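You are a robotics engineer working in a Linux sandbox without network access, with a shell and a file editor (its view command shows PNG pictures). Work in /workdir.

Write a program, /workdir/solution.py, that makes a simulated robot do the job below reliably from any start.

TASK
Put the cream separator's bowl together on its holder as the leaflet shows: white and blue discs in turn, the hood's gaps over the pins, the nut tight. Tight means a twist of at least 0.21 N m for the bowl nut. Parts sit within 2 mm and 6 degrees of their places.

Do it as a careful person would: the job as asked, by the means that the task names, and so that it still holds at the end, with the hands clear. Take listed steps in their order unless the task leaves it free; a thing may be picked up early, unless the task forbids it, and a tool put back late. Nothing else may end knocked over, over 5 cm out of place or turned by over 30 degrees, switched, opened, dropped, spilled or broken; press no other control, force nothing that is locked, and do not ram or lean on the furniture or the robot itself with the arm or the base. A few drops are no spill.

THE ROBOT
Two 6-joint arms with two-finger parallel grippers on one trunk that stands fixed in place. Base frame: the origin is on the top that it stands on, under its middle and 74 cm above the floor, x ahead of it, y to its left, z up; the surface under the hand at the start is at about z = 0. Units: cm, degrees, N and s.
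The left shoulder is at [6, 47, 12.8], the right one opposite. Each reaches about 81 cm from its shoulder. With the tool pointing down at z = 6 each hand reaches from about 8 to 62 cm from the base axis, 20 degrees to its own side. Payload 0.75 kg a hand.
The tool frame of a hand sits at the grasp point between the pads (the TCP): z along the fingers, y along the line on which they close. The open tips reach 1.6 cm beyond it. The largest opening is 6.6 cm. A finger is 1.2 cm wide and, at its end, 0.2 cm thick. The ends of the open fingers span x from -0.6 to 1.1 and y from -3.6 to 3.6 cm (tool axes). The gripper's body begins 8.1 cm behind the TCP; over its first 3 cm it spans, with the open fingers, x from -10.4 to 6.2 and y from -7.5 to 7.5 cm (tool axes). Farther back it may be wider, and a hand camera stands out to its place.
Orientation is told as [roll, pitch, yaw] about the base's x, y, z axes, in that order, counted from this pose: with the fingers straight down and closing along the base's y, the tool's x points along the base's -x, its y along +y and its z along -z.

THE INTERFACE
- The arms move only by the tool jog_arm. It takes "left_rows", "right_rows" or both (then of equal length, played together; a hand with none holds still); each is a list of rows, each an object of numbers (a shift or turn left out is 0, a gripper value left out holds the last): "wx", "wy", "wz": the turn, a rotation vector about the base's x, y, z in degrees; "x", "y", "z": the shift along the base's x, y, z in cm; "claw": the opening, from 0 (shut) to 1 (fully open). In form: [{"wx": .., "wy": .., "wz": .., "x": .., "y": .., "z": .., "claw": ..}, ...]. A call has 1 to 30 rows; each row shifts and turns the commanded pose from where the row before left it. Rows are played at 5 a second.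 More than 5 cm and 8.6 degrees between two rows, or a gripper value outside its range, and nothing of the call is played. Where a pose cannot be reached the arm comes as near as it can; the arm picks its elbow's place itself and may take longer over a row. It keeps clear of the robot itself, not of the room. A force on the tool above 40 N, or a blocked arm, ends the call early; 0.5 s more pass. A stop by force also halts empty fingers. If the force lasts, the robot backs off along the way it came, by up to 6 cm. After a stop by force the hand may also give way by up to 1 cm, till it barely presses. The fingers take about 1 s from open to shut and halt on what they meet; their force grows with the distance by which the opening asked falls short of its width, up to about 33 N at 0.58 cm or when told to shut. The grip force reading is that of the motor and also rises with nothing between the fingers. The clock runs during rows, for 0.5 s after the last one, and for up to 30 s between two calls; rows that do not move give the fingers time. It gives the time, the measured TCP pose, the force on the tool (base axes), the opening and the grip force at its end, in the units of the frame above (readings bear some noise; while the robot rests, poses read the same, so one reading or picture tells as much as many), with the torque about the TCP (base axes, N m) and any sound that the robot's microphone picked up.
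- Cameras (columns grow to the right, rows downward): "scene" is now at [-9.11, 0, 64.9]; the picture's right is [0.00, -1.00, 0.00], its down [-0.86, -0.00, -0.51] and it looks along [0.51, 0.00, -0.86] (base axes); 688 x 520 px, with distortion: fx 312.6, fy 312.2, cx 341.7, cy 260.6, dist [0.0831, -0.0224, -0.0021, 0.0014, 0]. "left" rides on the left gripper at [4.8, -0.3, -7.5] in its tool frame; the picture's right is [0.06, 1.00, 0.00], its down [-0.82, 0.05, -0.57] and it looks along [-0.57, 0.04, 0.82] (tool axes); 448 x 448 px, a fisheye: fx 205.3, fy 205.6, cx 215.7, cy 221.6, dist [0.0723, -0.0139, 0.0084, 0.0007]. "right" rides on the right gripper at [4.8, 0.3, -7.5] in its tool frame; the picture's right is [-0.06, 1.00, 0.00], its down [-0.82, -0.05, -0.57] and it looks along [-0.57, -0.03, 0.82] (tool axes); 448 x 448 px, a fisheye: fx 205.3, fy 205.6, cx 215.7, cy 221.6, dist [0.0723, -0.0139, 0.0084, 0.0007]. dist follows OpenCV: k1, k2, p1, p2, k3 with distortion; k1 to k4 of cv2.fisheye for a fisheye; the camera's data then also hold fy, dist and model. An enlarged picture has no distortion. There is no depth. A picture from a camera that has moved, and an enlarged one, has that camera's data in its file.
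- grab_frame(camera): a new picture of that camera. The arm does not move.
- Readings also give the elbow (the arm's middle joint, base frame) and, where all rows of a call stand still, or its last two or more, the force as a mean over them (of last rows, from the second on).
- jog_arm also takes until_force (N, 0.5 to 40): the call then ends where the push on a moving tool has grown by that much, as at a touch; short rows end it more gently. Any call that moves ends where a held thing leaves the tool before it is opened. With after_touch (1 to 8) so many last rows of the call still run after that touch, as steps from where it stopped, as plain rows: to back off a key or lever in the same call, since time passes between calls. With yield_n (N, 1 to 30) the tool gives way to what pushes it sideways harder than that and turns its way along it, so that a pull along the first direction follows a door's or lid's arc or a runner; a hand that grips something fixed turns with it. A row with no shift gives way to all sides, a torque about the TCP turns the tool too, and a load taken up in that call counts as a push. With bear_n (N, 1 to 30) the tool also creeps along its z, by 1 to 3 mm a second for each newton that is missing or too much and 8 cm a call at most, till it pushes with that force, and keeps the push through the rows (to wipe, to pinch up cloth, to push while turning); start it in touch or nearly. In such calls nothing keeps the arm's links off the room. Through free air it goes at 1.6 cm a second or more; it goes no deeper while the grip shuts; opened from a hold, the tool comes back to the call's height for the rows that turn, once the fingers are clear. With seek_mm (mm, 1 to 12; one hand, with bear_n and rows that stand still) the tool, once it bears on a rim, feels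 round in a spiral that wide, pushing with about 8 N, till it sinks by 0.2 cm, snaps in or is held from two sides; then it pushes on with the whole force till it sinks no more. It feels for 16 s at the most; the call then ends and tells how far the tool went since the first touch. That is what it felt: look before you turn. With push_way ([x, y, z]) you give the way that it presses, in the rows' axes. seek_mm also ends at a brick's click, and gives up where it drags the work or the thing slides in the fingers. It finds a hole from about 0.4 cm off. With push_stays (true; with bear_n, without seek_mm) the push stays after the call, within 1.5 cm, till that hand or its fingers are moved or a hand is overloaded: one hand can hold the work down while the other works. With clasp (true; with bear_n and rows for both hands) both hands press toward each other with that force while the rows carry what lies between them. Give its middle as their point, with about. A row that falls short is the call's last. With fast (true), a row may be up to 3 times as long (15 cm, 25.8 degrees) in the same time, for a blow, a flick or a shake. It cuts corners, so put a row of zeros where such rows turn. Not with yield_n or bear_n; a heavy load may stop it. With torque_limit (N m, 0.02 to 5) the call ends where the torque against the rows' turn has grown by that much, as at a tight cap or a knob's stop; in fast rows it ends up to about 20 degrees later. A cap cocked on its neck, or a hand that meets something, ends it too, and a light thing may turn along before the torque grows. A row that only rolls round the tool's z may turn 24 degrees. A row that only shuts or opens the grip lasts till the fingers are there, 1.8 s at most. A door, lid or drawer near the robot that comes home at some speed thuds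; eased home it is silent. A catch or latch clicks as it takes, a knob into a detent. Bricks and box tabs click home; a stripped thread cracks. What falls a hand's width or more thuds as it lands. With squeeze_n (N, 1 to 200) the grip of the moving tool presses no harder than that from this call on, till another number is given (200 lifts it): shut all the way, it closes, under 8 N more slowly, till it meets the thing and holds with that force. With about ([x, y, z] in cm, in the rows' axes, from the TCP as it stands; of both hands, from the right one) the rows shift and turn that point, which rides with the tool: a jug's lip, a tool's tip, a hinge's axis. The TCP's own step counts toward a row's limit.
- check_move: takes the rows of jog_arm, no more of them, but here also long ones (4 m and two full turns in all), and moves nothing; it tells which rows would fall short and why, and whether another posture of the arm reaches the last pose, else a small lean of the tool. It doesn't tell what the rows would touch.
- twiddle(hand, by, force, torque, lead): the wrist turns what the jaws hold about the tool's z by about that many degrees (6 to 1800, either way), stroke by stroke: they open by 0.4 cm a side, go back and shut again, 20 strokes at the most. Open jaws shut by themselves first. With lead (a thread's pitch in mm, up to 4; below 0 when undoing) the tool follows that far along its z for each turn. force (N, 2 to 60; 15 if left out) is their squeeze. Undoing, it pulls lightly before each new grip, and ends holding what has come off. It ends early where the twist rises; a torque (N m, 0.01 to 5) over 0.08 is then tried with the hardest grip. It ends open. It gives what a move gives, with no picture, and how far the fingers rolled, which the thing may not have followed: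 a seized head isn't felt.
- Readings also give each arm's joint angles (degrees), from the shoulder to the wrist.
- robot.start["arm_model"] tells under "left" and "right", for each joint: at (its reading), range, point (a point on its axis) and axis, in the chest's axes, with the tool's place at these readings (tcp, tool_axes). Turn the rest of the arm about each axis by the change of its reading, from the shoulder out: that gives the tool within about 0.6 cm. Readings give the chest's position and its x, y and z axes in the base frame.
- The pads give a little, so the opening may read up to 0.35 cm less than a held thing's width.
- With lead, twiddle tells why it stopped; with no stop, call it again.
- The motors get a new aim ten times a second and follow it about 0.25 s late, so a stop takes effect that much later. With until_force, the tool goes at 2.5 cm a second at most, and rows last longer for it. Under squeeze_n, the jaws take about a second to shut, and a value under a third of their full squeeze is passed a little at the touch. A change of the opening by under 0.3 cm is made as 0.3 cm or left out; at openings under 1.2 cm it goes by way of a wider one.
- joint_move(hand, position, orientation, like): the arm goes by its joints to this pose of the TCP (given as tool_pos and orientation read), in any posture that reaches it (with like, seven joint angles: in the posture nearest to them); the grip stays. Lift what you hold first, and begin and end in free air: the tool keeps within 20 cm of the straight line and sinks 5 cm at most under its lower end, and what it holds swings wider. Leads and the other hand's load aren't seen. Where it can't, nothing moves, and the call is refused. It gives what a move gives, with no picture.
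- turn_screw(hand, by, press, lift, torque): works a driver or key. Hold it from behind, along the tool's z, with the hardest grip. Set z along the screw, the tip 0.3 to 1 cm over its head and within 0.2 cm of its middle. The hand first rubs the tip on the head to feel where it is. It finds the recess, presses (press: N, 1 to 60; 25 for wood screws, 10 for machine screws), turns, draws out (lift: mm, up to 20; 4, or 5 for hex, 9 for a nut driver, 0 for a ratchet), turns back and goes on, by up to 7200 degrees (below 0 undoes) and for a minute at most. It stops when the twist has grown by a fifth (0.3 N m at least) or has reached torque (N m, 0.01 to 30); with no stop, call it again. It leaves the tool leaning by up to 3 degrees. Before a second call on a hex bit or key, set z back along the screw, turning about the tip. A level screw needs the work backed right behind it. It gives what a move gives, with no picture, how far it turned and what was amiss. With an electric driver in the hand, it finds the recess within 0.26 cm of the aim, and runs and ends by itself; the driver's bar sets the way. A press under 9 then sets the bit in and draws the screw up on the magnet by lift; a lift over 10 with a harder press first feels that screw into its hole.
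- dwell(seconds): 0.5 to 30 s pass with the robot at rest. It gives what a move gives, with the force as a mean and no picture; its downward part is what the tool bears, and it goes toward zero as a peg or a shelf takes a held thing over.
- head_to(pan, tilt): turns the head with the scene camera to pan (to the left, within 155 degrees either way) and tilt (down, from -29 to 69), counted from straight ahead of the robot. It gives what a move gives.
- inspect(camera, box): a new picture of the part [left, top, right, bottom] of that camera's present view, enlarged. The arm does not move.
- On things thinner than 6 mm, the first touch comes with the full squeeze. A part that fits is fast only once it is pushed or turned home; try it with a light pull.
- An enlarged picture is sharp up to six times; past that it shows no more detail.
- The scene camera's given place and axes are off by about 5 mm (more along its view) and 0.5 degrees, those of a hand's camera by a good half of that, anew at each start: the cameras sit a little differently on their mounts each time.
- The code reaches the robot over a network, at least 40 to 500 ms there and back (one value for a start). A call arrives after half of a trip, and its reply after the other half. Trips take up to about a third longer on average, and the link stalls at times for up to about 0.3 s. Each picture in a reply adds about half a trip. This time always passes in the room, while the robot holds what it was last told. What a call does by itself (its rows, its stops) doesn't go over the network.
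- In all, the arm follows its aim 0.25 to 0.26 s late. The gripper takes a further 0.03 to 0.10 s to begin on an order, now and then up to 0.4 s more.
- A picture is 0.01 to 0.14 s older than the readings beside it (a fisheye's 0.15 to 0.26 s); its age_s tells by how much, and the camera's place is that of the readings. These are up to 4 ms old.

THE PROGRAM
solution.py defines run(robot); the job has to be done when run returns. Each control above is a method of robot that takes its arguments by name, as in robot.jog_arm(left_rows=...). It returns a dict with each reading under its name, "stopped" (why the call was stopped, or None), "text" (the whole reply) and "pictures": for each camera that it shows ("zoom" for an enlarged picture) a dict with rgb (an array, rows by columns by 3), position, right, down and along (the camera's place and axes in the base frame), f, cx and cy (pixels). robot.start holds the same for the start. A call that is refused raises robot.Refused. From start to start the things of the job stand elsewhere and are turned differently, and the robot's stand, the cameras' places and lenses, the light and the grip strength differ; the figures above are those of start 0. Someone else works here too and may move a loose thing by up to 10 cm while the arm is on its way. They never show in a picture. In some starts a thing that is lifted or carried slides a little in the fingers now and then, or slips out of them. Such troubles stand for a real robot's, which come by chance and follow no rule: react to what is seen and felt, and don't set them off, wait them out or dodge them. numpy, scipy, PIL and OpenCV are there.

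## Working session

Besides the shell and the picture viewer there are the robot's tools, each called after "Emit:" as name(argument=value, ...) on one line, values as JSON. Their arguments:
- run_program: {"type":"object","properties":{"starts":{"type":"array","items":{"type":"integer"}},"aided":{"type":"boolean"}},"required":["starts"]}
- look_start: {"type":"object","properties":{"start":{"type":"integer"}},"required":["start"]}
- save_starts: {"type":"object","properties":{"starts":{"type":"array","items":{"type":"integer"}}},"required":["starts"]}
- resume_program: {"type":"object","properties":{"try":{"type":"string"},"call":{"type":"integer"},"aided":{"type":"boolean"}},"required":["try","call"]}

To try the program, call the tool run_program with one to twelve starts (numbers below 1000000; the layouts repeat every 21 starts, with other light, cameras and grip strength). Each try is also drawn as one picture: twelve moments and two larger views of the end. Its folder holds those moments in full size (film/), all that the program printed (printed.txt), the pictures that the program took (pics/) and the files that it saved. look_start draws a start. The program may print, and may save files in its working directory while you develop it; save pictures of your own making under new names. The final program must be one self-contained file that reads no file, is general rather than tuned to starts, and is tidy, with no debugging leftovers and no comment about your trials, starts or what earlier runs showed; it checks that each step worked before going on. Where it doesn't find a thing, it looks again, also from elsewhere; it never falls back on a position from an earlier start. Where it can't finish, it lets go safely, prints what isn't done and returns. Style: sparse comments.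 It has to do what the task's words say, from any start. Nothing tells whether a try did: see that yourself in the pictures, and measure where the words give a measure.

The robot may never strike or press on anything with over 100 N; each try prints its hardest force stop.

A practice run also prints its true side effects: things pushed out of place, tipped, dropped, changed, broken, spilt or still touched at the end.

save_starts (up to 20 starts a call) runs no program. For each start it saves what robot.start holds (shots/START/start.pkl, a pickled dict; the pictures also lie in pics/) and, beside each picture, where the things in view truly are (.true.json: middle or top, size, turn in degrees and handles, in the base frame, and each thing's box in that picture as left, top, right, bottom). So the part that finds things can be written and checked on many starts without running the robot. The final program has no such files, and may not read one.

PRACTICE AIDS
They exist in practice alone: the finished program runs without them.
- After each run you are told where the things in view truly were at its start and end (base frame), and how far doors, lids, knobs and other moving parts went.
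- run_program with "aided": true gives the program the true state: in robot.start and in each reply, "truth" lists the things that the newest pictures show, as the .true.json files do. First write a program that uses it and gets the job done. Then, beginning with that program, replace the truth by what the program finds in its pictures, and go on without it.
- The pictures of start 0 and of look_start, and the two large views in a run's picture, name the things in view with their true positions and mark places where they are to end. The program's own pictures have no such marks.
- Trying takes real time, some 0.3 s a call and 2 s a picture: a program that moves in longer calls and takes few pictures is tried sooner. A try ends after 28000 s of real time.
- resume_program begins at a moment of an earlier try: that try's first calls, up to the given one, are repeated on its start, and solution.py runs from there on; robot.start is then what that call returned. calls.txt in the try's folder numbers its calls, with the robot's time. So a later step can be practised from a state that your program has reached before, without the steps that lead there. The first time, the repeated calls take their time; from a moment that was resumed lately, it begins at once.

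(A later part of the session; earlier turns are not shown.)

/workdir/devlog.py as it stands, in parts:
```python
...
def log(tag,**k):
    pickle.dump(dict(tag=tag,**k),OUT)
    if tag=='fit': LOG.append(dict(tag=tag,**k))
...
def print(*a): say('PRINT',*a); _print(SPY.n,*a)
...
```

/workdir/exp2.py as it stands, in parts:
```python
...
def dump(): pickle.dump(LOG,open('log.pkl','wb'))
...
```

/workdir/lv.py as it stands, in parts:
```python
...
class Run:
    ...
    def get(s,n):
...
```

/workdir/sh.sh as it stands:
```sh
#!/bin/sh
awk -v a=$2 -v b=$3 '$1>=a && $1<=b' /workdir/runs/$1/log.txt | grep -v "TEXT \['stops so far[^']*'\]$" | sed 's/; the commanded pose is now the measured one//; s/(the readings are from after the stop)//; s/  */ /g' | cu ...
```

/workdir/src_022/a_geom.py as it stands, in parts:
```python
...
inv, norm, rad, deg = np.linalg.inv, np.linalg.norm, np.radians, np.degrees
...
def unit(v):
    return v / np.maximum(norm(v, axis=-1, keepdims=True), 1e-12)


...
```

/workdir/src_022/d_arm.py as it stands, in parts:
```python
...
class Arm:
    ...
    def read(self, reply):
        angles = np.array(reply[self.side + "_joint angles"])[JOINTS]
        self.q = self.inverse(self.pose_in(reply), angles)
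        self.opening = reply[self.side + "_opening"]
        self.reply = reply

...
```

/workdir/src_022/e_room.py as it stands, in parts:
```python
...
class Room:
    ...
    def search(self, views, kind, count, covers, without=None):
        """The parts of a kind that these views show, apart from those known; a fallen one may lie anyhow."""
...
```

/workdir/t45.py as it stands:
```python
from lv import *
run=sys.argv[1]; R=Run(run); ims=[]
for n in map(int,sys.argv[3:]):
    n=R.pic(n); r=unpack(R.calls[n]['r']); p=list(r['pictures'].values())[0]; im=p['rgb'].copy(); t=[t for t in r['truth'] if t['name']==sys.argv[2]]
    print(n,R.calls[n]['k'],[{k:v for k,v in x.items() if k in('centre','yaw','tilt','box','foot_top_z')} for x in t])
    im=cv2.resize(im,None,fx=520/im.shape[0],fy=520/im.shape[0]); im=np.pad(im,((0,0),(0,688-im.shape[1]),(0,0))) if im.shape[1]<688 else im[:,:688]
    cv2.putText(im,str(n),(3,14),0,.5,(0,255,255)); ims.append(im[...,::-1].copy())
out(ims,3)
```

```bash
cd /workdir && cat devlog.py && cat mk.sh && cat st1.py && cat lv.py && cat bw.py | head -80
```

```text
# ---- development only
import pickle,time,sys,os,traceback
cv2.setNumThreads(1)
LOG=[]; TXT=[]; LASTL=[]
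np.set_printoptions(precision=2,suppress=True,linewidth=170)
OUT=open('log.pkl','wb')
def log(tag,**k):
    pickle.dump(dict(tag=tag,**k),OUT)
    if tag=='fit': LOG.append(dict(tag=tag,**k))
def load(path):
    f=open(path,'rb'); L=[]
    while f.peek(1): L.append(pickle.load(f))
    return L
def say(*a): TXT.append(f'{SPY.n} {SPY.t:.0f}s '+' '.join(map(str,a)))
_print=print
def print(*a): say('PRINT',*a); _print(SPY.n,*a)
def pack(r):
    return dict(r,pictures={k:dict(p,rgb=cv2.imencode('.png',p['rgb'])[1]) for k,p in (r.get('pictures') or {}).items()})
def unpack(r):
    return dict(r,pictures={k:dict(p,rgb=cv2.imdecode(p['rgb'],1)) for k,p in r['pictures'].items()})
class Spy:
    def __init__(s,robot,replay=None):
        s.robot=robot; s.start=robot.start; s.Refused=robot.Refused; s.old=[]
        if replay:
            L=load(f'/workdir/runs/{replay[0]}/log.pkl'); s.start=unpack(L[0]['r']); s.old=[l for l in L if l['tag']=='call' and l['n']<=replay[1]]
        s.truth=s.start.get('truth'); s.n=0; s.t=0; log('start',r=pack(s.start))
    def __getattr__(s,name):
        f=getattr(s.robot,name)
        def g(**k):
            if s.n<len(s.old):
                assert s.old[s.n]['name']==name,(s.n,name); r=unpack(s.old[s.n]['r'])
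            else: r=f(**k)
            s.n+=1; s.t=r.get('t',s.t)
            if r.get('pictures'):
                s.truth=r.get('truth')
                for p in r['pictures'].values(): p['n']=s.n
            if name=='check_move' and 'short' in r['text']: say('CHECK',r['text'][:260])
            if name=='jog_arm':
                extra=[l for l in r['text'].split('\n') if not any(l.startswith(w) for w in ('t:','left_','right_','chest','head pan','left joints','right joints'))]
                if extra: say('TEXT',extra)
            log('call',name=name,k=k,r=pack(r),n=s.n); return r
        return g
_vinit=View.__init__
def vinit(s,p): _vinit(s,p); s.n=p.get('n',0)
View.__init__=vinit
def label(b): return b.kind.name if b.kind else 'holder' if b.shape is HOLDER else 'leaflet' if b.shape is LEAFLET else 'board' if len(b.shape.solids)==6 else '?'
_fit=fit
def fit(view,bodies,*a,**k):
    r=_fit(view,bodies,*a,**k)
    log('fit',n=view.n,cam=view.T.copy(),hand=view.hand,bodies=[(label(b),b.T.copy(),b.held,b.support,b.seen) for b in bodies]); return r
TN={'base':('bowl base',5.3),'cone':('distributor cone',2.85),'hood':('bowl hood',3.6),'nut':('bowl nut',.65),'ring':('sealing ring',.2),'white disc':('white disc',1),'blue disc':('blue disc',1),'top disc':('red top disc',1.7)}
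def tell(b,T):
    name,h=TN[b.kind.name]; c=apply(T,UP*h); txt=f'{b.kind.name} s{b.support:.2f} L{getattr(b,"L",0):.2f} {T[:3,3]} y{deg(yaw_of(T)):.0f} t{tilt_of(T):.1f}'
    ts=[t for t in SPY.truth or [] if t['name']==name]
    if ts:
        t=min(ts,key=lambda t:norm(c-t['centre'])); txt+=f" true {t['centre']} err {c-t['centre']} y{t['yaw']:.0f} t{t['tilt']}"
    return txt
_like=likeness
def likeness(v,b,o=()):
    b.L=_like(v,b,o); LASTL.append(b.L); return b.L
def around(cls,name,after):
    f=getattr(cls,name)
    def g(s,*a,**k):
        r=None
        try: r=f(s,*a,**k); return r
        finally:
            try: after(s,r,*a,**k)
            except Exception as e: say('logerr',name,repr(e))
    setattr(cls,name,g)
def _watch(s,r,arm,part=None,turn=0):
    f=[l for l in LOG[-40:] if l['tag']=='fit' and l['bodies'][0][0]=='holder'][-1]; seen=sum(b[4] for b in f['bodies']); g=gap(arm.T,arm.forward(arm.q+arm.usual_offset)[0])
    say(f'watch#{f["n"]} seen {seen} sup {sum(b[4]*b[3] for b in f["bodies"])/max(seen,1):.2f} jump {deg(norm(g[:3])):.1f} {g[3:]}',*(['| held',tell(arm.held,arm.T@arm.held.T)] if arm.held else []))
around(Job,'watch',_watch)
around(Job,'sight',lambda s,r,arm,part,reach: say('sight',reach,tell(part,part.T)))
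around(Job,'see_nut',lambda s,r,arm,nut,turn: say('nut',tell(nut,nut.T)))
around(Job,'within_reach',lambda s,r,arm,way: r or say('unreachable',arm.side,round(deg(arm.twist(way[-1]))),np.round(arm.wrist_angles(way[-1])),way[-1][:3,3]))
around(Job,'choose_grip',lambda s,r,part,habit: say('grip',part.kind.name,r and f'{r[0].side} twist {deg(wrap(r[1]-r[0].bearing(part.p))):.0f} lean {r[2]}'))
around(Job,'pick',lambda s,r,part: say('picked',s.arm.opening,s.arm.held and (tell(s.arm.held,s.arm.T@s.arm.held.T),s.arm.held.p)))
around(Job,'calibrate',lambda s,r,arm: say('calibrated',arm.side,arm.usual_offset,[(b[0],round(float(b[3]),2),int(b[4])) for b in [l for l in LOG if l['tag']=='fit'][-1]['bodies']],round(deg(yaw_of(s.room.holder.T)),1)))
around(Job,'lower',lambda s,r,arm,z,turn=0: say(f'lowered to {z:.2f} {turn}:',r and round(r,2),arm.reply[arm.side+'_wrist_force']))
around(Room,'survey',lambda s,r,pan=0: say('survey',pan,s.holder.p,*[f'{b.kind.name} {b.support:.2f} {b.p.round(1)} t{tilt_of(b.T):.0f}' for b in s.parts if 'disc' not in b.kind.name or not b.sure or s.astray(b)],len(s.parts)))
around(Arm,'claw',lambda s,r,o,f=None: say('claw',o,s.opening,s.reply[s.side+'_finger_force']))
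around(Arm,'roll',lambda s,r,a,*b,**k: say(f'roll {a:.0f} twist {deg(s.twist(s.T)):.0f}',s.opening,s.reply[s.side+'_wrist_force'],s.reply[s.side+'_wrist_torque']))
def _rs(s,r,arm,view,part,others,play):
    tr={t['name']:np.array(t['centre']) for t in SPY.truth or []}
    if part.shape is RING: say('ring seated',r,(part.p-s.room.holder.p)[:2],f'L {part.support:.2f}',*(['true',(tr['sealing ring']-tr['bowl base'])[:2],tr['sealing ring'][2]] if 'sealing ring' in tr and 'bowl base' in tr else []))
    else: say('seated',r,tell(part,part.T),'sup',[l for l in LOG if l['tag']=='fit'][-1]['bodies'][0][3])
around(Job,'seated',_rs)
around(Job,'ease_ring',lambda s,r,ring: say('eased ring',s.arm.side))
around(Job,'set_down',lambda s,r,arm: say('put back',s.taken.p,round(tilt_of(s.taken.T))))
around(Job,'free_spot',lambda s,r,arm: say('spot',r and (r[0][:3,3],round(deg(arm.twist(r[0]))),np.round(arm.wrist_angles(r[0])),r[1],np.round(righting(arm.held.T)))))
_run=run
def run(robot):
    global SPY
    SPY=Spy(robot,globals().get('REPLAY')); t0=time.process_time()
    try: _run(SPY)
    except Exception: print(traceback.format_exc()[-700:])
    finally:
        OUT.close(); open('log.txt','w').write('\n'.join(TXT)+'\n'); _print(f'end: {SPY.n} calls {SPY.t:.0f}s cpu {time.process_time()-t0:.0f}')
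#!/bin/sh
cd /workdir
if [ "$1" = final ]; then cat src/[a-z]_*.py > solution.py; else cat src/[a-z]_*.py devlog.py > solution.py; fi
if [ -n "$2" ]; then echo "REPLAY=('$1',$2)" >> solution.py; fi
python3 -m py_compile solution.py && wc -l solution.py
import glob,re,numpy as np,collections
snag=collections.Counter(); tot=collections.Counter(); Ls=collections.defaultdict(list)
for f in sorted(glob.glob('runs/0[12]*/log.txt')):
    run=f.split('/')[1]
    if run<'016': continue
    last=None
    for l in open(f):
        m=re.search(r'watch#(\d+).*held (.*?) s[\d.]+ L[\d.]+ .* t([\d.]+) true (\[.*?\]) err.* t(\d+)',l)
        if m: prev,last=last,(m.group(2),m.group(1),m.group(4),m.group(3),m.group(5))
        m=re.search(r'lowered to ([\d.]+) \(.*\): (\S+) (\[.*\])',l)
        if m and last:
            k=last[0]; tot[k]+=1
            if m.group(2)=='None' or float(m.group(2))>float(m.group(1))+(.45 if 'disc' in k or k in('cone','ring') else .85):
                snag[k]+=1; print(run,l.strip()[:70],last if m.group(2)=='None' else prev)
        m=re.search(r'seated (\w+) (.*?) s[\d.]+ L([\d.]+) .* err \[(.*?)\] y\S+ t(\d+)',l)
        if m:
            e=np.array(m.group(4).split(),float); good=abs(e[2])<.6 and int(m.group(5))<6
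            Ls[m.group(2),m.group(1),bool(good)].append(float(m.group(3)))
print(tot,snag)
for k,v in sorted(Ls.items()): print(k,len(v),np.round(np.sort(v)[:8],2),np.round(np.sort(v)[-3:],2))
from dev import *
import os
def unpack(r): return dict(r,pictures={k:dict(p,rgb=cv2.imdecode(p['rgb'],1)) for k,p in r['pictures'].items()})
def load(path):
    f=open(path,'rb'); L=[]
    while f.peek(1): L.append(pickle.load(f))
    return L[0] if len(L)==1 else L
class Run:
    def __init__(s,run):
        s.L=load(f'runs/{run}/log.pkl'); s.calls={l['n']:l for l in s.L if l['tag']=='call'}
        s.fits={}
        for l in s.L:
            if l['tag']=='fit': s.fits.setdefault(l['n'],[]).append(l)
    def reply(s,n):
        while s.calls[n]['name']!='jog_arm': n-=1
        return s.calls[n]['r']
    def pic(s,n):
        while not s.calls[n]['r']['pictures']: n-=1
        return n
    def get(s,n):
        n=s.pic(n); r=unpack(s.calls[n]['r']); v=View(list(r['pictures'].values())[0]); v.n=n; v.truth=r.get('truth'); B={}; side=s.calls[n]['k']['camera']
        for f in s.fits.get(n,[]):
            v.T=f['cam'].copy(); v.hand=f['hand']
            for i,(name,T,held,*_) in enumerate(f['bodies']):
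                k=KINDS.get(name); sh=k.shape if k else HOLDER if name=='holder' else board(1 if i==1 else -1) if name=='board' else None
                if sh: B[name,i,len(f['bodies'])]=Body(sh,T.copy(),kind=k,held=held)
        cov=[Body(fingers(s.reply(n)[side+'_opening'])[0],np.eye(4),held=True)] if side!='scene' else []
        return v,list(B.values()),cov
def out(ims,cols):
    if os.path.exists('pics/a.png'): os.remove('pics/a.png')
    mont(ims,'pics/a.png',cols)
def show(run,ns,cols=3,z=1.2):
    R=Run(run); ims=[]
    for n in ns:
        v,B,c=R.get(abs(n)); im=draw(v,B if n>0 else [],c,z=z*448/v.rgb.shape[1]); cv2.putText(im,f'{v.n}',(3,14),0,.5,(0,255,255)); ims.append(im)
    out(ims,cols)
if __name__=='__main__':
    show(sys.argv[1],[int(a) for a in sys.argv[4:]],int(sys.argv[2]),float(sys.argv[3]))
from lv import *
import time,multiprocessing as mp
S=pickle.load(open('bw.pkl','rb'))
class A:
    def __init__(a,s): a.T0=a.T=s['T']; a.mount=s['mount']; a.opening=s['opening']; a.usual_offset=None; a.s=s; a.side=s['side']
    def picture(a):
        v=View(dict(a.s['pic'],rgb=cv2.imdecode(a.s['pic']['rgb'],1))); v.T,v.hand=a.T@a.mount,inv(a.mount); return v
    def seen_at(a,T): a.T=T
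    cover=Arm.cover
def setup(s):
    j=Job.__new__(Job); j.room=Room(None,[]); j.room.holder=Body(HOLDER,s['H'].copy(),kind=HOLDER_KIND)
    j.room.stack=[Body(KINDS[k].shape,T.copy(),spread(0.2, 0.5, 0.03, 0.02),KINDS[k]) for k,T in s['marks']]
    a=A(s); k=KINDS[s['held'][0]]; a.held=Body(k.shape,s['held'][1].copy(),np.r_[rad([3, 5, 3]), 0.25, 0.2, 0.25],k,True); a.held.grip=Grip(0,0,0,0,0,a.opening,0,0)
    return j,a
def one(arg):
    i,f=arg; s=S[i]; j,a=setup(s)
    try: v,B=f(j,a)
    except Trouble: return np.full(6,np.nan)
    c=apply(a.T@a.held.T,UP*s['h'])-s['H'][:3,3]; e=c-s['rel']
    w=unit((c+s['H'][:3,3]-v.T[:3,3])*(1,1,0)); m=[b for b in B if not b.held]
    return np.r_[e@w,e@np.cross(UP,w),e[2],sum(b.seen*b.support for b in m)/max(1,sum(b.seen for b in m)),m[0].support,norm((a.T-a.T0)[:3,3])]
def bench(f,idx=None):
    idx=range(len(S)) if idx is None else idx
    with mp.Pool(2) as p: return np.array(p.map(one,[(i,f) for i in idx],20))
def report(E,idx=None,by=True):
    idx=np.arange(len(S)) if idx is None else np.array(idx)
    names=np.array([S[i]['held'][0] for i in idx]); d=np.hypot(E[:,0],E[:,1]); high=np.array([S[i]['rel'][2]-S[i]['h']>11.5 for i in idx])
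    for k in ['all']+(sorted(set(names)) if by else []):
        for hi in (True,False):
            m=((names==k)|(k=='all'))&(high==hi)
            if m.any(): print(f'{k:11s} {"high" if hi else "low ":4s} n{m.sum():4d} along {np.nanmean(E[m,0]):+.3f}±{np.nanstd(E[m,0]):.3f} side {np.nanmean(E[m,1]):+.3f}±{np.nanstd(E[m,1]):.3f} z {np.nanmean(E[m,2]):+.2f}±{np.nanstd(E[m,2]):.2f} >.2 {(d[m]>.2).sum()} >.3 {(d[m]>.3).sum()} >.45 {(d[m]>.45).sum()} nan {np.isnan(d[m]).sum()} sup {np.nanmean(E[m,3]):.2f} hold {np.nanmean(E[m,4]):.2f}')
def cur(j,a): return j.watch(a)
if __name__=='__main__':
    t=time.time(); E=bench(cur); print(time.time()-t); report(E); np.save('bwE.npy',E)
    runs=np.array([s['run']+s['side'][0] for s in S]); high=np.array([s['rel'][2]-s['h']>11.5 for s in S])
    for r in sorted(set(runs)):
        m=(runs==r)&high; print(r,m.sum(),np.nanmean(E[m],0),np.nanstd(E[m,:3],0))
```

```bash
cd /workdir && ls runs | tail -30 && ./sh.sh 022_start79 138 175 220
```

```text
020_start58
020_start59
020_start60
020_start61
020_start63
020_start64
020_start65
020_start66
020_start67
020_start68
020_start69
020_start70
021_start58
021_start69
021_start70
021_start71
021_start72
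021_start73
021_start74
021_start75
021_start76
021_start77
021_start78
021_start79
022_start100
022_start73
022_start74
022_start79
022_start94
022_start95
138 278s picked 5.86 ('white disc s0.77 L0.74 [24.21 2.91 6.16] y0 t0.5 true [24.5, 2.2, 7.0] err [-0.28 0.7 0.16] y-96 t1', array([ 0.23, -0.01, 1.29]))
140 283s watch#140 seen 521 sup 0.72 jump 0.5 [-0.12 0.08 -0.05] | held white disc s0.69 L0.59 [21.46 -9.36 13.46] y38 t1.1 true [21.7, -10.1, 14.4] err [-0.26 0.74 0.05] y-58 t1
144 288s watch#144 seen 519 sup 0.74 jump 0.4 [-0.07 0.09 -0.08] | held white disc s0.65 L0.66 [21.45 -9.44 12.46] y39 t0.8 true [21.7, -10.2, 13.4] err [-0.23 0.76 0.06] y-57 t2
145 292s TEXT ['stopped in row 11 (right hand): the held thing left the tool']
145 292s lowered to 4.20 (0, 0, 0): None [0.0, -1.3, -0.4]
145 292s PRINT Setback: the right arm was stopped: stopped in row 11 (right hand): the held thing left the tool
149 296s claw 6.6 6.58 0.1
151 299s watch#151 seen 450 sup 0.62 jump 0.5 [-0.01 0.01 -0.16]
151 299s seated True white disc s0.56 L0.56 [21.38 -9.41 3.59] y39 t0.6 true [21.3, -9.8, 8.1] err [ 0.08 0.38 -3.51] y-78 t33 sup 0.5294117647058824
152 299s grip blue disc right twist -1 lean 20
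154 305s sight 2.5 blue disc s0.84 L0.86 [ 32.46 -23.63 1.98] y-0 t0.6 true [32.4, -24.3, 3.0] err [ 0.07 0.68 -0.02] y-93 t0
155 305s grip blue disc right twist -1 lean 20
160 312s sight 0.8 blue disc s0.62 L0.70 [ 32.4 -23.5 2.03] y-0 t0.2 true [32.4, -24.3, 3.0] err [0. 0.8 0.03] y-93 t0
163 317s claw 0.0 5.93 9.9
165 319s picked 5.93 ('blue disc s0.74 L0.83 [ 32.42 -23.2 5.88] y0 t1.3 true [32.3, -23.9, 6.9] err [ 0.14 0.71 -0.02] y-92 t0', array([ 0.38, -0.02, 1.39]))
167 325s watch#167 seen 436 sup 0.63 jump 0.4 [-0.02 0.03 -0.1 ] | held blue disc s0.82 L0.81 [21.73 -9.13 13.19] y27 t1.4 true [21.9, -9.9, 14.2] err [-0.18 0.75 -0.01] y-59 t1
172 331s watch#172 seen 419 sup 0.64 jump 0.5 [-0.05 0.03 -0.14] | held blue disc s0.84 L0.81 [21.42 -9.37 12.41] y28 t0.7 true [21.6, -10.1, 13.5] err [-0.18 0.72 -0.09] y-59 t0
174 335s watch#174 seen 462 sup 0.55 jump 0.6 [ 0.16 -0.13 -0.19] | held blue disc s0.42 L0.43 [21.26 -9.65 4.58] y28 t5.8 true [21.6, -9.8, 8.2] err [-0.33 0.04 -2.62] y-46 t30
174 335s lowered to 4.54 (0, 0, 0): 4.58 [-0.7, -0.2, 7.3]
```

```bash
cd /workdir && ./sh.sh 022_start79 174 240 200; python3 t45.py 022_start79 "white disc" 144 151 167 174 >/dev/null
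```

```text
174 335s watch#174 seen 462 sup 0.55 jump 0.6 [ 0.16 -0.13 -0.19] | held blue disc s0.42 L0.43 [21.26 -9.65 4.58] y28 t5.8 true [21.6, -9.8, 8.2] err [-0.33 0.04 -2.62] y-46 t30
174 335s lowered to 4.54 (0, 0, 0): 4.58 [-0.7, -0.2, 7.3]
176 338s claw 6.6 6.6 0.2
178 341s watch#178 seen 450 sup 0.64 jump 0.5 [-0.02 -0.01 -0.1 ]
178 341s seated True blue disc s0.49 L0.49 [21.38 -9.56 4.07] y28 t0.8 true [21.6, -9.7, 8.1] err [-0.23 0.15 -3.03] y-46 t33 sup 0.6578947368421053
179 341s grip white disc right twist 6 lean 20
181 346s sight 2.5 white disc s0.93 L0.87 [ 23.12 -23.26 2.19] y0 t1.2 true [23.2, -23.8, 3.0] err [-0.09 0.55 0.19] y-93 t0
182 346s grip white disc right twist 6 lean 20
186 352s sight 0.8 white disc s0.67 L0.80 [ 23.09 -23.11 2.07] y0 t1.1 true [23.2, -23.8, 3.0] err [-0.1 0.7 0.07] y-93 t0
189 357s claw 0.0 5.92 9.6
191 359s picked 5.92 ('white disc s0.77 L0.72 [ 23.23 -22.95 6.14] y0 t0.9 true [23.2, -23.6, 7.1] err [0.02 0.67 0.04] y-91 t0', array([ 0.3 , -0.01, 1.34]))
193 364s watch#193 seen 437 sup 0.64 jump 0.5 [-0.06 0.07 -0.18] | held white disc s0.59 L0.60 [21.48 -9.02 13.1 ] y8 t0.8 true [21.7, -9.7, 14.1] err [-0.24 0.68 -0. ] y-84 t1
198 371s watch#198 seen 411 sup 0.68 jump 0.6 [-0.03 0.06 -0.17] | held white disc s0.68 L0.67 [21.42 -9.44 12.33] y8 t0.6 true [21.6, -10.1, 13.4] err [-0.18 0.65 -0.07] y-84 t1
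200 374s watch#200 seen 459 sup 0.67 jump 0.4 [ 0.13 -0.04 -0.16] | held white disc s0.75 L0.81 [21.52 -9.53 4.95] y8 t2.4 true [21.7, -10.2, 6.0] err [-0.16 0.7 -0.05] y-84 t1
200 374s lowered to 4.88 (0, 0, 0): 4.95 [-0.2, 0.1, 3.2]
202 377s claw 6.6 6.6 0.0
204 380s watch#204 seen 431 sup 0.70 jump 0.4 [-0.05 0.08 -0.07]
204 380s seated True white disc s0.96 L0.96 [21.44 -9.65 4.53] y8 t1.6 true [21.6, -10.2, 5.3] err [-0.16 0.58 0.23] y-84 t0 sup 0.935064935064935
205 380s CHECK right hand would fall short: row 16, 17 (row 16: the arm would meet the robot's body; short by 0.3 cm and 0.0 degrees; no clear posture reaches the last pose from here; it does with the
205 380s unreachable right 13 [37. 28.] [ 22.41 -41.84 3.35]
206 380s CHECK right hand would fall short: row 21, 22, 23 (row 21: the arm would meet the robot's body; short by 0.5 cm and 0.0 degrees; no clear posture reaches the last pose from here; it does with
206 380s unreachable right -78 [ 54. 117.] [ 22.46 -41.63 3.35]
207 380s CHECK right hand would fall short: row 25, 26 (row 25: the arm would meet the robot's body; short by 0.9 cm and 0.0 degrees; no clear posture reaches the last pose from here; it does with the
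207 380s unreachable right -108 [ 60. 138.] [ 22.54 -41.61 3.35]
208 380s CHECK right hand would fall short: row 16, 17 (row 16: the arm would meet the robot's body; short by 1.5 cm and 0.0 degrees; no clear posture reaches the last pose from here; it does with the
208 380s unreachable right 92 [ 53. 111.] [ 22.55 -41.79 3.35]
209 380s CHECK right hand would fall short: row 20, 21, 22 (row 20: the arm would meet the robot's body; short by 0.7 cm and 0.0 degrees; no clear posture reaches the last pose from here; it does with
209 380s unreachable right -68 [ 52. 108.] [ 22.44 -41.65 3.35]
210 380s CHECK right hand would fall short: row 16, 17 (row 16: the arm would meet the robot's body; short by 0.3 cm and 0.0 degrees; no clear posture reaches the last pose from here; it does with the
210 380s unreachable right 2 [35. 6.] [ 22.39 -41.82 3.35]
211 380s CHECK right hand would fall short: row 17, 18 (row 17: the arm would meet the robot's body; short by 1.3 cm and 0.0 degrees; no clear posture reaches the last pose from here; it does with the
211 380s unreachable right 102 [ 54. 120.] [ 22.55 -41.79 3.35]
212 380s CHECK right hand would fall short: row 21, 22 (row 21: the arm would meet the robot's body; short by 2.4 cm and 0.0 degrees; no clear posture reaches the last pose from here; it does with the
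212 380s unreachable right -68 [49. 87.] [ 22.52 -41.74 3.35]
213 380s CHECK right hand would fall short: row 24, 25 (row 24: the arm would meet the robot's body; short by 0.9 cm and 0.0 degrees; no clear posture reaches the last pose from here; it does with the
213 380s unreachable right -98 [ 58. 131.] [ 22.51 -41.62 3.35]
214 380s grip blue disc right twist 2 lean 10
216 391s sight 2.5 blue disc s0.88 L0.87 [ 22.64 -42.1 2.11] y0 t0.4 true [22.3, -42.2, 3.0] err [0.35 0.1 0.11] y-93 t0
217 391s CHECK right hand would fall short: row 8 (row 8: the arm would meet the robot's body; short by 0.6 cm and 0.0 degrees; no clear posture reaches the last pose from here; it does with the tool 
217 391s unreachable right 14 [37. 30.] [ 22.52 -42.17 3.35]
218 391s CHECK right hand would fall short: row 18, 19, 20 (row 18: the arm would meet the robot's body; short by 0.6 cm and 0.0 degrees; no clear posture reaches the last pose from here; it does with
218 391s unreachable right -67 [ 52. 107.] [ 22.55 -41.98 3.35]
219 391s grip blue disc right twist 4 lean 10
223 398s sight 0.8 blue disc s0.64 L0.75 [ 22.67 -41.93 2.07] y0 t0.5 true [22.3, -42.2, 3.0] err [0.38 0.28 0.07] y-93 t0
227 404s claw 0.0 5.94 10.0
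229 406s picked 5.94 ('blue disc s0.84 L0.88 [ 22.88 -41.95 5.97] y0 t0.5 true [22.6, -42.1, 6.9] err [0.27 0.16 0.07] y-93 t0', array([0.24, 0. , 1.46]))
232 415s watch#232 seen 385 sup 0.75 jump 0.3 [-0.1 0.17 0.03] | held blue disc s0.89 L0.89 [22.29 -8.96 12.81] y48 t0.8 true [22.5, -9.7, 13.7] err [-0.22 0.75 0.11] y-45 t0
237 421s watch#237 seen 342 sup 0.77 jump 0.2 [-0.1 0.2 0.07] | held blue disc s0.83 L0.87 [21.39 -9.56 12.32] y47 t0.4 true [21.6, -10.3, 13.2] err [-0.2 0.75 0.12] y-45 t1
```

View /workdir/pics/a.png

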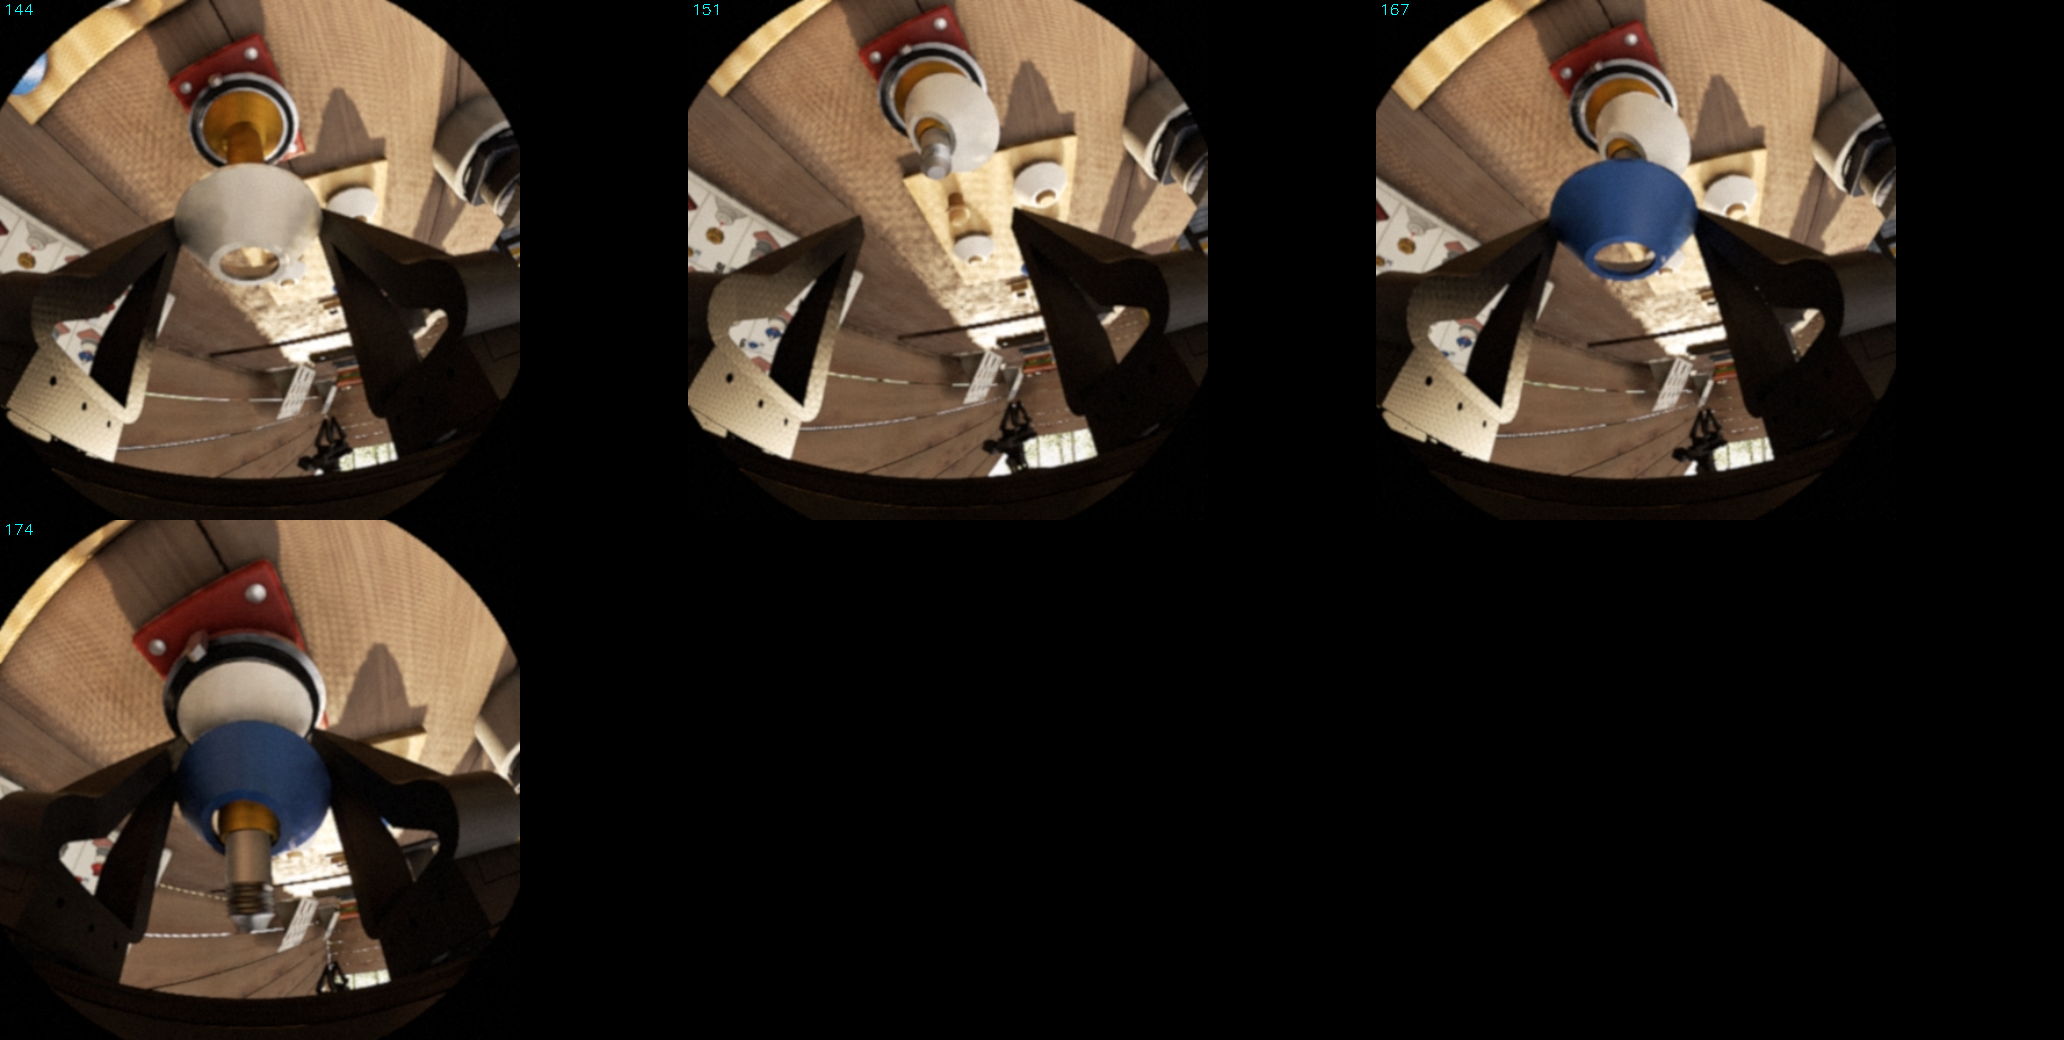

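```bash
cd /workdir && cat > t60.py <<'EOF'
from lv import *
import glob,re
# lateral truth offset of the held thing before and after each lowering
rows=[]
for d in sorted(glob.glob('runs/02[0-2]_*')):
    run=d.split('/')[1]
    try: R=Run(run)
    except Exception as e: continue
    lines=open(d+'/log.txt').read().split('\n'); W=[]
    for l in lines:
        m=re.search(r'watch#(\d+).*held (.*?) s[\d.]+ L([\d.]+) \[(.*?)\] .* t([\d.]+) true \[(.*?)\] err \[(.*?)\].* t(\d+)',l)
        if m:
            n=int(m.group(1)); tr={t['name']:t for t in R.calls[n]['r'].get('truth') or []}
            ax=tr.get('bowl base')
            W.append((n,m.group(2),np.array(m.group(4).split(),float),np.array(m.group(6).split(','),float),int(m.group(8)),ax and np.array(ax['centre']),R.calls[n]['k']['camera']))
        m=re.search(r'^(\d+) .*lowered to ([\d.]+) \(.*\): (\S+) (\[.*\])',l)
        if m and W:
            n=int(m.group(1)); ok=m.group(3)!='None'
            a=W[-2] if ok else W[-1]; b=W[-1]
            if a[5] is None: continue
            sh=np.array([6,47 if a[6]=='left' else -47]); w=unit(a[3][:2]-sh); M=np.array([w,[-w[1],w[0]]])
            snag=(not ok) or float(m.group(3))>float(m.group(2))+.45 or b[4]>12
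            rows.append((run,n,a[1],float(m.group(2)),M@(a[3]-a[5])[:2],M@(b[3]-a[5])[:2] if ok else np.full(2,np.nan),snag,a[4],b[4],norm(a[3][:2]-sh)))
pickle.dump(rows,open('low.pkl','wb'))
for kind in ('ring','disc','cone','hood'):
    r=[x for x in rows if kind in x[2] and (kind not in('ring','hood') or x[3]>4.5)]
    A=np.array([x[4] for x in r]); B=np.array([x[5] for x in r]); s=np.array([x[6] for x in r])
    print(kind,len(r),s.sum(),'before',A.mean(0),A.std(0),'after',np.nanmean(B[~s],0),np.nanstd(B[~s],0),'change',np.nanmean((B-A)[~s],0),np.nanstd((B-A)[~s],0))
for x in rows:
    if x[6] and 'disc' in x[2]: print(x)
EOF
export OMP_NUM_THREADS=1; time python3 t60.py
```

```text
Traceback (most recent call last):
  File "/workdir/t60.py", line 9, in <module>
    lines=open(d+'/log.txt').read().split('\n'); W=[]
          ~~~~^^^^^^^^^^^^^^
FileNotFoundError: [Errno 2] No such file or directory: 'runs/020_start70/log.txt'

real	0m3.050s
user	0m1.732s
sys	0m0.922s
```

```bash
cd /workdir && sed -i "s#    try: R=Run(run)#    if not os.path.exists(d+'/log.txt'): continue\n    try: R=Run(run)#" t60.py && sed -i "s#runs/02\[0-2\]_\*#runs/0[12][0-9]_*#; s#    run=d.split('/')\[1\]#    run=d.split('/')[1]\n    if run<'017': continue#" t60.py && export OMP_NUM_THREADS=1; time python3 t60.py
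```

```text
/workdir/t60.py:30: RuntimeWarning: Mean of empty slice.
  print(kind,len(r),s.sum(),'before',A.mean(0),A.std(0),'after',np.nanmean(B[~s],0),np.nanstd(B[~s],0),'change',np.nanmean((B-A)[~s],0),np.nanstd((B-A)[~s],0))
numpy/_core/_methods.py:144: RuntimeWarning: invalid value encountered in scalar divide
  ret = ret.dtype.type(ret / rcount)
numpy/_core/_methods.py:222: RuntimeWarning: Degrees of freedom <= 0 for slice
  ret = _var(a, axis=axis, dtype=dtype, out=out, ddof=ddof,
numpy/_core/_methods.py:180: RuntimeWarning: invalid value encountered in divide
  arrmean = um.true_divide(arrmean, div, out=arrmean,
numpy/_core/_methods.py:214: RuntimeWarning: invalid value encountered in scalar divide
  ret = ret.dtype.type(ret / rcount)
Traceback (most recent call last):
  File "/workdir/t60.py", line 30, in <module>
    print(kind,len(r),s.sum(),'before',A.mean(0),A.std(0),'after',np.nanmean(B[~s],0),np.nanstd(B[~s],0),'change',np.nanmean((B-A)[~s],0),np.nanstd((B-A)[~s],0))
                                                                               ^^
TypeError: ufunc 'invert' not supported for the input types, and the inputs could not be safely coerced to any supported types according to the casting rule ''safe''

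real	0m13.842s
user	0m6.778s
sys	0m2.317s
```

```bash
cd /workdir && cat > t61.py <<'EOF'
from lv import *
R=Run('022_start79')
for n in (95,100,140,144,200): 
    c=R.calls[n]; print(n,c['name'],[(t['name'],t['centre']) for t in c['r'].get('truth') or []][:12])
EOF
python3 t61.py; grep -n "lowered" runs/022_start79/log.txt | head -5; grep -n "watch#" runs/022_start79/log.txt | head -3
```

```text
95 jog_arm [('bowl base', [21.5, -10.0, 6.7]), ('sealing ring', [21.6, -9.9, 3.4]), ('distributor cone', [38.2, 9.9, 2.9]), ('white disc', [15.3, 3.0, 3.0]), ('blue disc', [22.4, -42.2, 3.0]), ('white disc', [24.5, 2.1, 3.0]), ('blue disc', [16.3, 12.2, 3.0]), ('white disc', [22.8, -33.0, 3.0]), ('blue disc', [32.4, -24.3, 3.0]), ('white disc', [23.2, -23.8, 3.0]), ('blue disc', [17.2, 21.3, 3.0]), ('white disc', [25.4, 11.2, 3.0])]
100 jog_arm [('bowl base', [21.5, -10.0, 6.7]), ('sealing ring', [21.6, -9.9, 3.4]), ('distributor cone', [38.2, 9.9, 2.9]), ('white disc', [15.3, 3.0, 3.0]), ('blue disc', [22.4, -42.2, 3.0]), ('white disc', [24.5, 2.1, 3.0]), ('blue disc', [16.3, 12.2, 3.0]), ('white disc', [22.8, -33.0, 3.0]), ('blue disc', [32.4, -24.3, 3.0]), ('white disc', [23.2, -23.8, 3.0]), ('blue disc', [17.2, 21.3, 3.0]), ('white disc', [25.4, 11.2, 3.0])]
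140 grab_frame [('bowl base', [21.6, -10.1, 6.7]), ('sealing ring', [21.6, -10.1, 3.4]), ('distributor cone', [21.6, -10.1, 6.4]), ('white disc', [15.3, 3.0, 3.0]), ('blue disc', [22.4, -42.2, 3.0]), ('white disc', [21.7, -10.1, 14.4]), ('blue disc', [16.3, 12.2, 3.0]), ('white disc', [22.8, -33.0, 3.0]), ('blue disc', [32.4, -24.3, 3.0]), ('white disc', [23.2, -23.8, 3.0]), ('blue disc', [17.2, 21.3, 3.0]), ('white disc', [25.4, 11.2, 3.0])]
144 grab_frame [('bowl base', [21.6, -10.1, 6.7]), ('sealing ring', [21.6, -10.1, 3.4]), ('distributor cone', [21.6, -10.1, 6.4]), ('white disc', [15.3, 3.0, 3.0]), ('blue disc', [22.4, -42.2, 3.0]), ('white disc', [21.7, -10.2, 13.4]), ('blue disc', [16.3, 12.2, 3.0]), ('white disc', [22.8, -33.0, 3.0]), ('blue disc', [32.4, -24.3, 3.0]), ('white disc', [23.2, -23.8, 3.0]), ('blue disc', [17.2, 21.3, 3.0]), ('white disc', [25.4, 11.2, 3.0])]
200 grab_frame [('bowl base', [21.6, -10.1, 6.7]), ('sealing ring', [21.6, -10.1, 3.4]), ('distributor cone', [21.6, -10.1, 6.4]), ('white disc', [15.3, 3.0, 3.0]), ('blue disc', [22.3, -42.2, 3.0]), ('white disc', [21.6, -10.1, 4.6]), ('blue disc', [16.3, 12.2, 3.0]), ('white disc', [22.8, -33.0, 3.0]), ('blue disc', [21.6, -10.1, 4.9]), ('white disc', [21.7, -10.2, 6.0]), ('blue disc', [17.2, 21.3, 3.0]), ('white disc', [25.4, 11.2, 3.0])]
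18:63 124s lowered to 1.00 (0, 0, 0): 1.43 [-0.9, 0.1, 8.8]
30:88 180s lowered to 4.90 0: 4.93 [-0.5, -2.5, 0.5]
34:93 186s lowered to 3.60 (0, 0, 0): 3.54 [-0.6, 0.2, 2.5]
47:120 238s lowered to 3.50 (0, 0, 0): 3.49 [-0.3, 0.9, 4.3]
60:145 292s lowered to 4.20 (0, 0, 0): None [0.0, -1.3, -0.4]
12:43 98s watch#42 seen 131 sup 0.83 jump 0.3 [ 0.   -0.26 -0.03] | held base s0.79 L0.64 [21.04 -9.67  3.84] y91 t0.8 true [21.2, -10.2, 9.0] err [-0.09  0.52  0.14] y-89 t0
13:48 105s watch#48 seen 140 sup 0.79 jump 0.2 [ 0.16 -0.2  -0.23] | held base s0.73 L0.62 [21.42 -9.32  2.8 ] y90 t0.4 true [21.4, -9.9, 8.2] err [ 0.04  0.55 -0.1 ] y-90 t1
14:53 111s watch#53 seen 139 sup 0.81 jump 0.2 [ 0.03 -0.21 -0.07] | held base s0.73 L0.62 [21.36 -9.54  3.37] y90 t0.2 true [21.4, -10.1, 8.6] err [-0.04  0.57  0.07] y-90 t1
```

```bash
cd /workdir && sed -i 's#lowered to (\[\\d.\]+) \\(.\*\\): #lowered to ([\\d.]+) .*: #' t60.py && grep -n "lowered" t60.py && export OMP_NUM_THREADS=1; time python3 t60.py
```

```text
18:        m=re.search(r'^(\d+) .*lowered to ([\d.]+) .*: (\S+) (\[.*\])',l)
ring 54 0 before [ 0.04 -0.02] [0.09 0.11] after [ 0.07 -0.  ] [0.11 0.15] change [0.02 0.02] [0.13 0.15]
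disc 468 33 before [-0.02 -0.01] [0.1  0.08] after [ 0. -0.] [0.1 0.1] change [0.03 0.01] [0.1  0.09]
cone 46 1 before [-0.1  0. ] [0.08 0.08] after [-0.02  0.01] [0.11 0.08] change [0.08 0.  ] [0.1  0.08]
hood 43 0 before [ 0.04 -0.06] [0.12 0.12] after [ 0.07 -0.04] [0.12 0.13] change [0.03 0.02] [0.12 0.13]
('017_start44', 295, 'blue disc', 5.22, array([-0.13,  0.05]), array([nan, nan]), True, 4, 4, np.float64(46.646114522004936))
('018_start43', 302, 'white disc', 6.24, array([0., 0.]), array([ 0.04, -0.09]), True, 1, 1, np.float64(40.2077107032967))
('019_start57', 297, 'white disc', 5.46, array([ 0.09, -0.04]), array([nan, nan]), True, 180, 180, np.float64(46.779910217955745))
('019_start57', 333, 'white disc', 5.46, array([ 0.09, -0.04]), array([nan, nan]), True, 176, 176, np.float64(46.779910217955745))
('019_start57', 361, 'blue disc', 5.9, array([0., 0.]), array([nan, nan]), True, 1, 1, np.float64(55.83878580341804))
('019_start57', 389, 'white disc', 6.24, array([-0.04,  0.09]), array([nan, nan]), True, 1, 1, np.float64(55.98803443593997))
('019_start57', 432, 'white disc', 6.24, array([0., 0.]), array([nan, nan]), True, 1, 1, np.float64(55.93174411727208))
('019_start57', 467, 'blue disc', 6.58, array([-0.09, -0.04]), array([ 0.2 , -0.78]), True, 0, 66, np.float64(55.8949908310217))
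('019_start57', 606, 'blue disc', 6.48, array([0.22, 0.  ]), array([nan, nan]), True, 162, 162, np.float64(47.093311627024065))
('019_start57', 672, 'blue disc', 6.48, array([-0.05,  0.13]), array([nan, nan]), True, 0, 0, np.float64(46.779910217955745))
('020_start64', 353, 'blue disc', 5.9, array([-0.12, -0.07]), array([0., 0.]), True, 4, 18, np.float64(58.97338382694349))
('020_start65', 531, 'blue disc', 5.22, array([-0.13,  0.05]), array([ 0.22, -0.  ]), True, 3, 27, np.float64(46.51236394766449))
('020_start65', 601, 'blue disc', 5.9, array([-0.41,  0.05]), array([-0.19,  0.07]), True, 6, 6, np.float64(55.57922273655867))
('020_start67', 516, 'white disc', 5.56, array([0., 0.]), array([-0.04, -0.09]), True, 1, 8, np.float64(55.98803443593997))
('020_start67', 528, 'white disc', 5.56, array([-0.04, -0.09]), array([nan, nan]), True, 26, 26, np.float64(55.95149685218439))
('021_start71', 248, 'white disc', 4.2, array([-0.26, -0.11]), array([nan, nan]), True, 22, 22, np.float64(55.76531179864415))
('021_start79', 174, 'white disc', 4.2, array([0.25, 0.14]), array([0.03, 0.1 ]), True, 1, 8, np.float64(59.315512304961175))
('021_start79', 460, 'white disc', 6.24, array([0.34, 0.11]), array([0.73, 0.01]), True, 0, 5, np.float64(59.41195165957772))
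('021_start79', 467, 'white disc', 6.24, array([0.32, 0.02]), array([ 0.77, -0.21]), True, 1, 6, np.float64(59.508402768012516))
('021_start79', 481, 'white disc', 6.24, array([ 0.29, -0.08]), array([ 0.68, -0.18]), True, 1, 14, np.float64(59.482098147257716))
('021_start79', 486, 'white disc', 6.24, array([ 0.68, -0.18]), array([nan, nan]), True, 6, 6, np.float64(59.86818854784233))
('021_start79', 1117, 'white disc', 6.92, array([0.34, 0.11]), array([0.47, 0.18]), True, 0, 1, np.float64(59.41195165957772))
('021_start79', 1121, 'white disc', 6.92, array([0.22, 0.04]), array([0.37, 0.21]), True, 0, 1, np.float64(59.38560431619771))
('021_start79', 1133, 'white disc', 6.92, array([0.34, 0.11]), array([0.56, 0.16]), True, 1, 1, np.float64(59.508402768012516))
('021_start79', 1152, 'white disc', 6.92, array([0.53, 0.06]), array([0.63, 0.04]), True, 7, 1, np.float64(59.7013400184619))
('021_start79', 1163, 'white disc', 6.92, array([0.22, 0.04]), array([0.66, 0.13]), True, 0, 3, np.float64(59.38560431619771))
('021_start79', 1169, 'white disc', 6.92, array([0.12, 0.07]), array([0.44, 0.09]), True, 0, 0, np.float64(59.315512304961175))
('021_start79', 1180, 'white disc', 6.92, array([-0.12, -0.07]), array([nan, nan]), True, 17, 17, np.float64(58.97338382694349))
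('022_start79', 145, 'white disc', 4.2, array([-0.05, -0.13]), array([nan, nan]), True, 2, 2, np.float64(40.00912395941705))
('022_start79', 174, 'blue disc', 4.54, array([-0.09, -0.04]), array([0.18, 0.08]), True, 0, 30, np.float64(40.062076830838414))
('022_start79', 396, 'white disc', 6.92, array([ 0.04, -0.09]), array([ 0.08, -0.18]), True, 2, 2, np.float64(40.101122178811906))
('022_start94', 144, 'white disc', 4.2, array([-0.14,  0.18]), array([-0.  ,  0.22]), True, 8, 8, np.float64(46.60042918257299))
('022_start94', 270, 'white disc', 5.56, array([-0.14,  0.18]), array([-0.05,  0.13]), True, 2, 2, np.float64(46.51075144523038))
real	0m8.934s
user	0m6.447s
sys	0m1.226s
```

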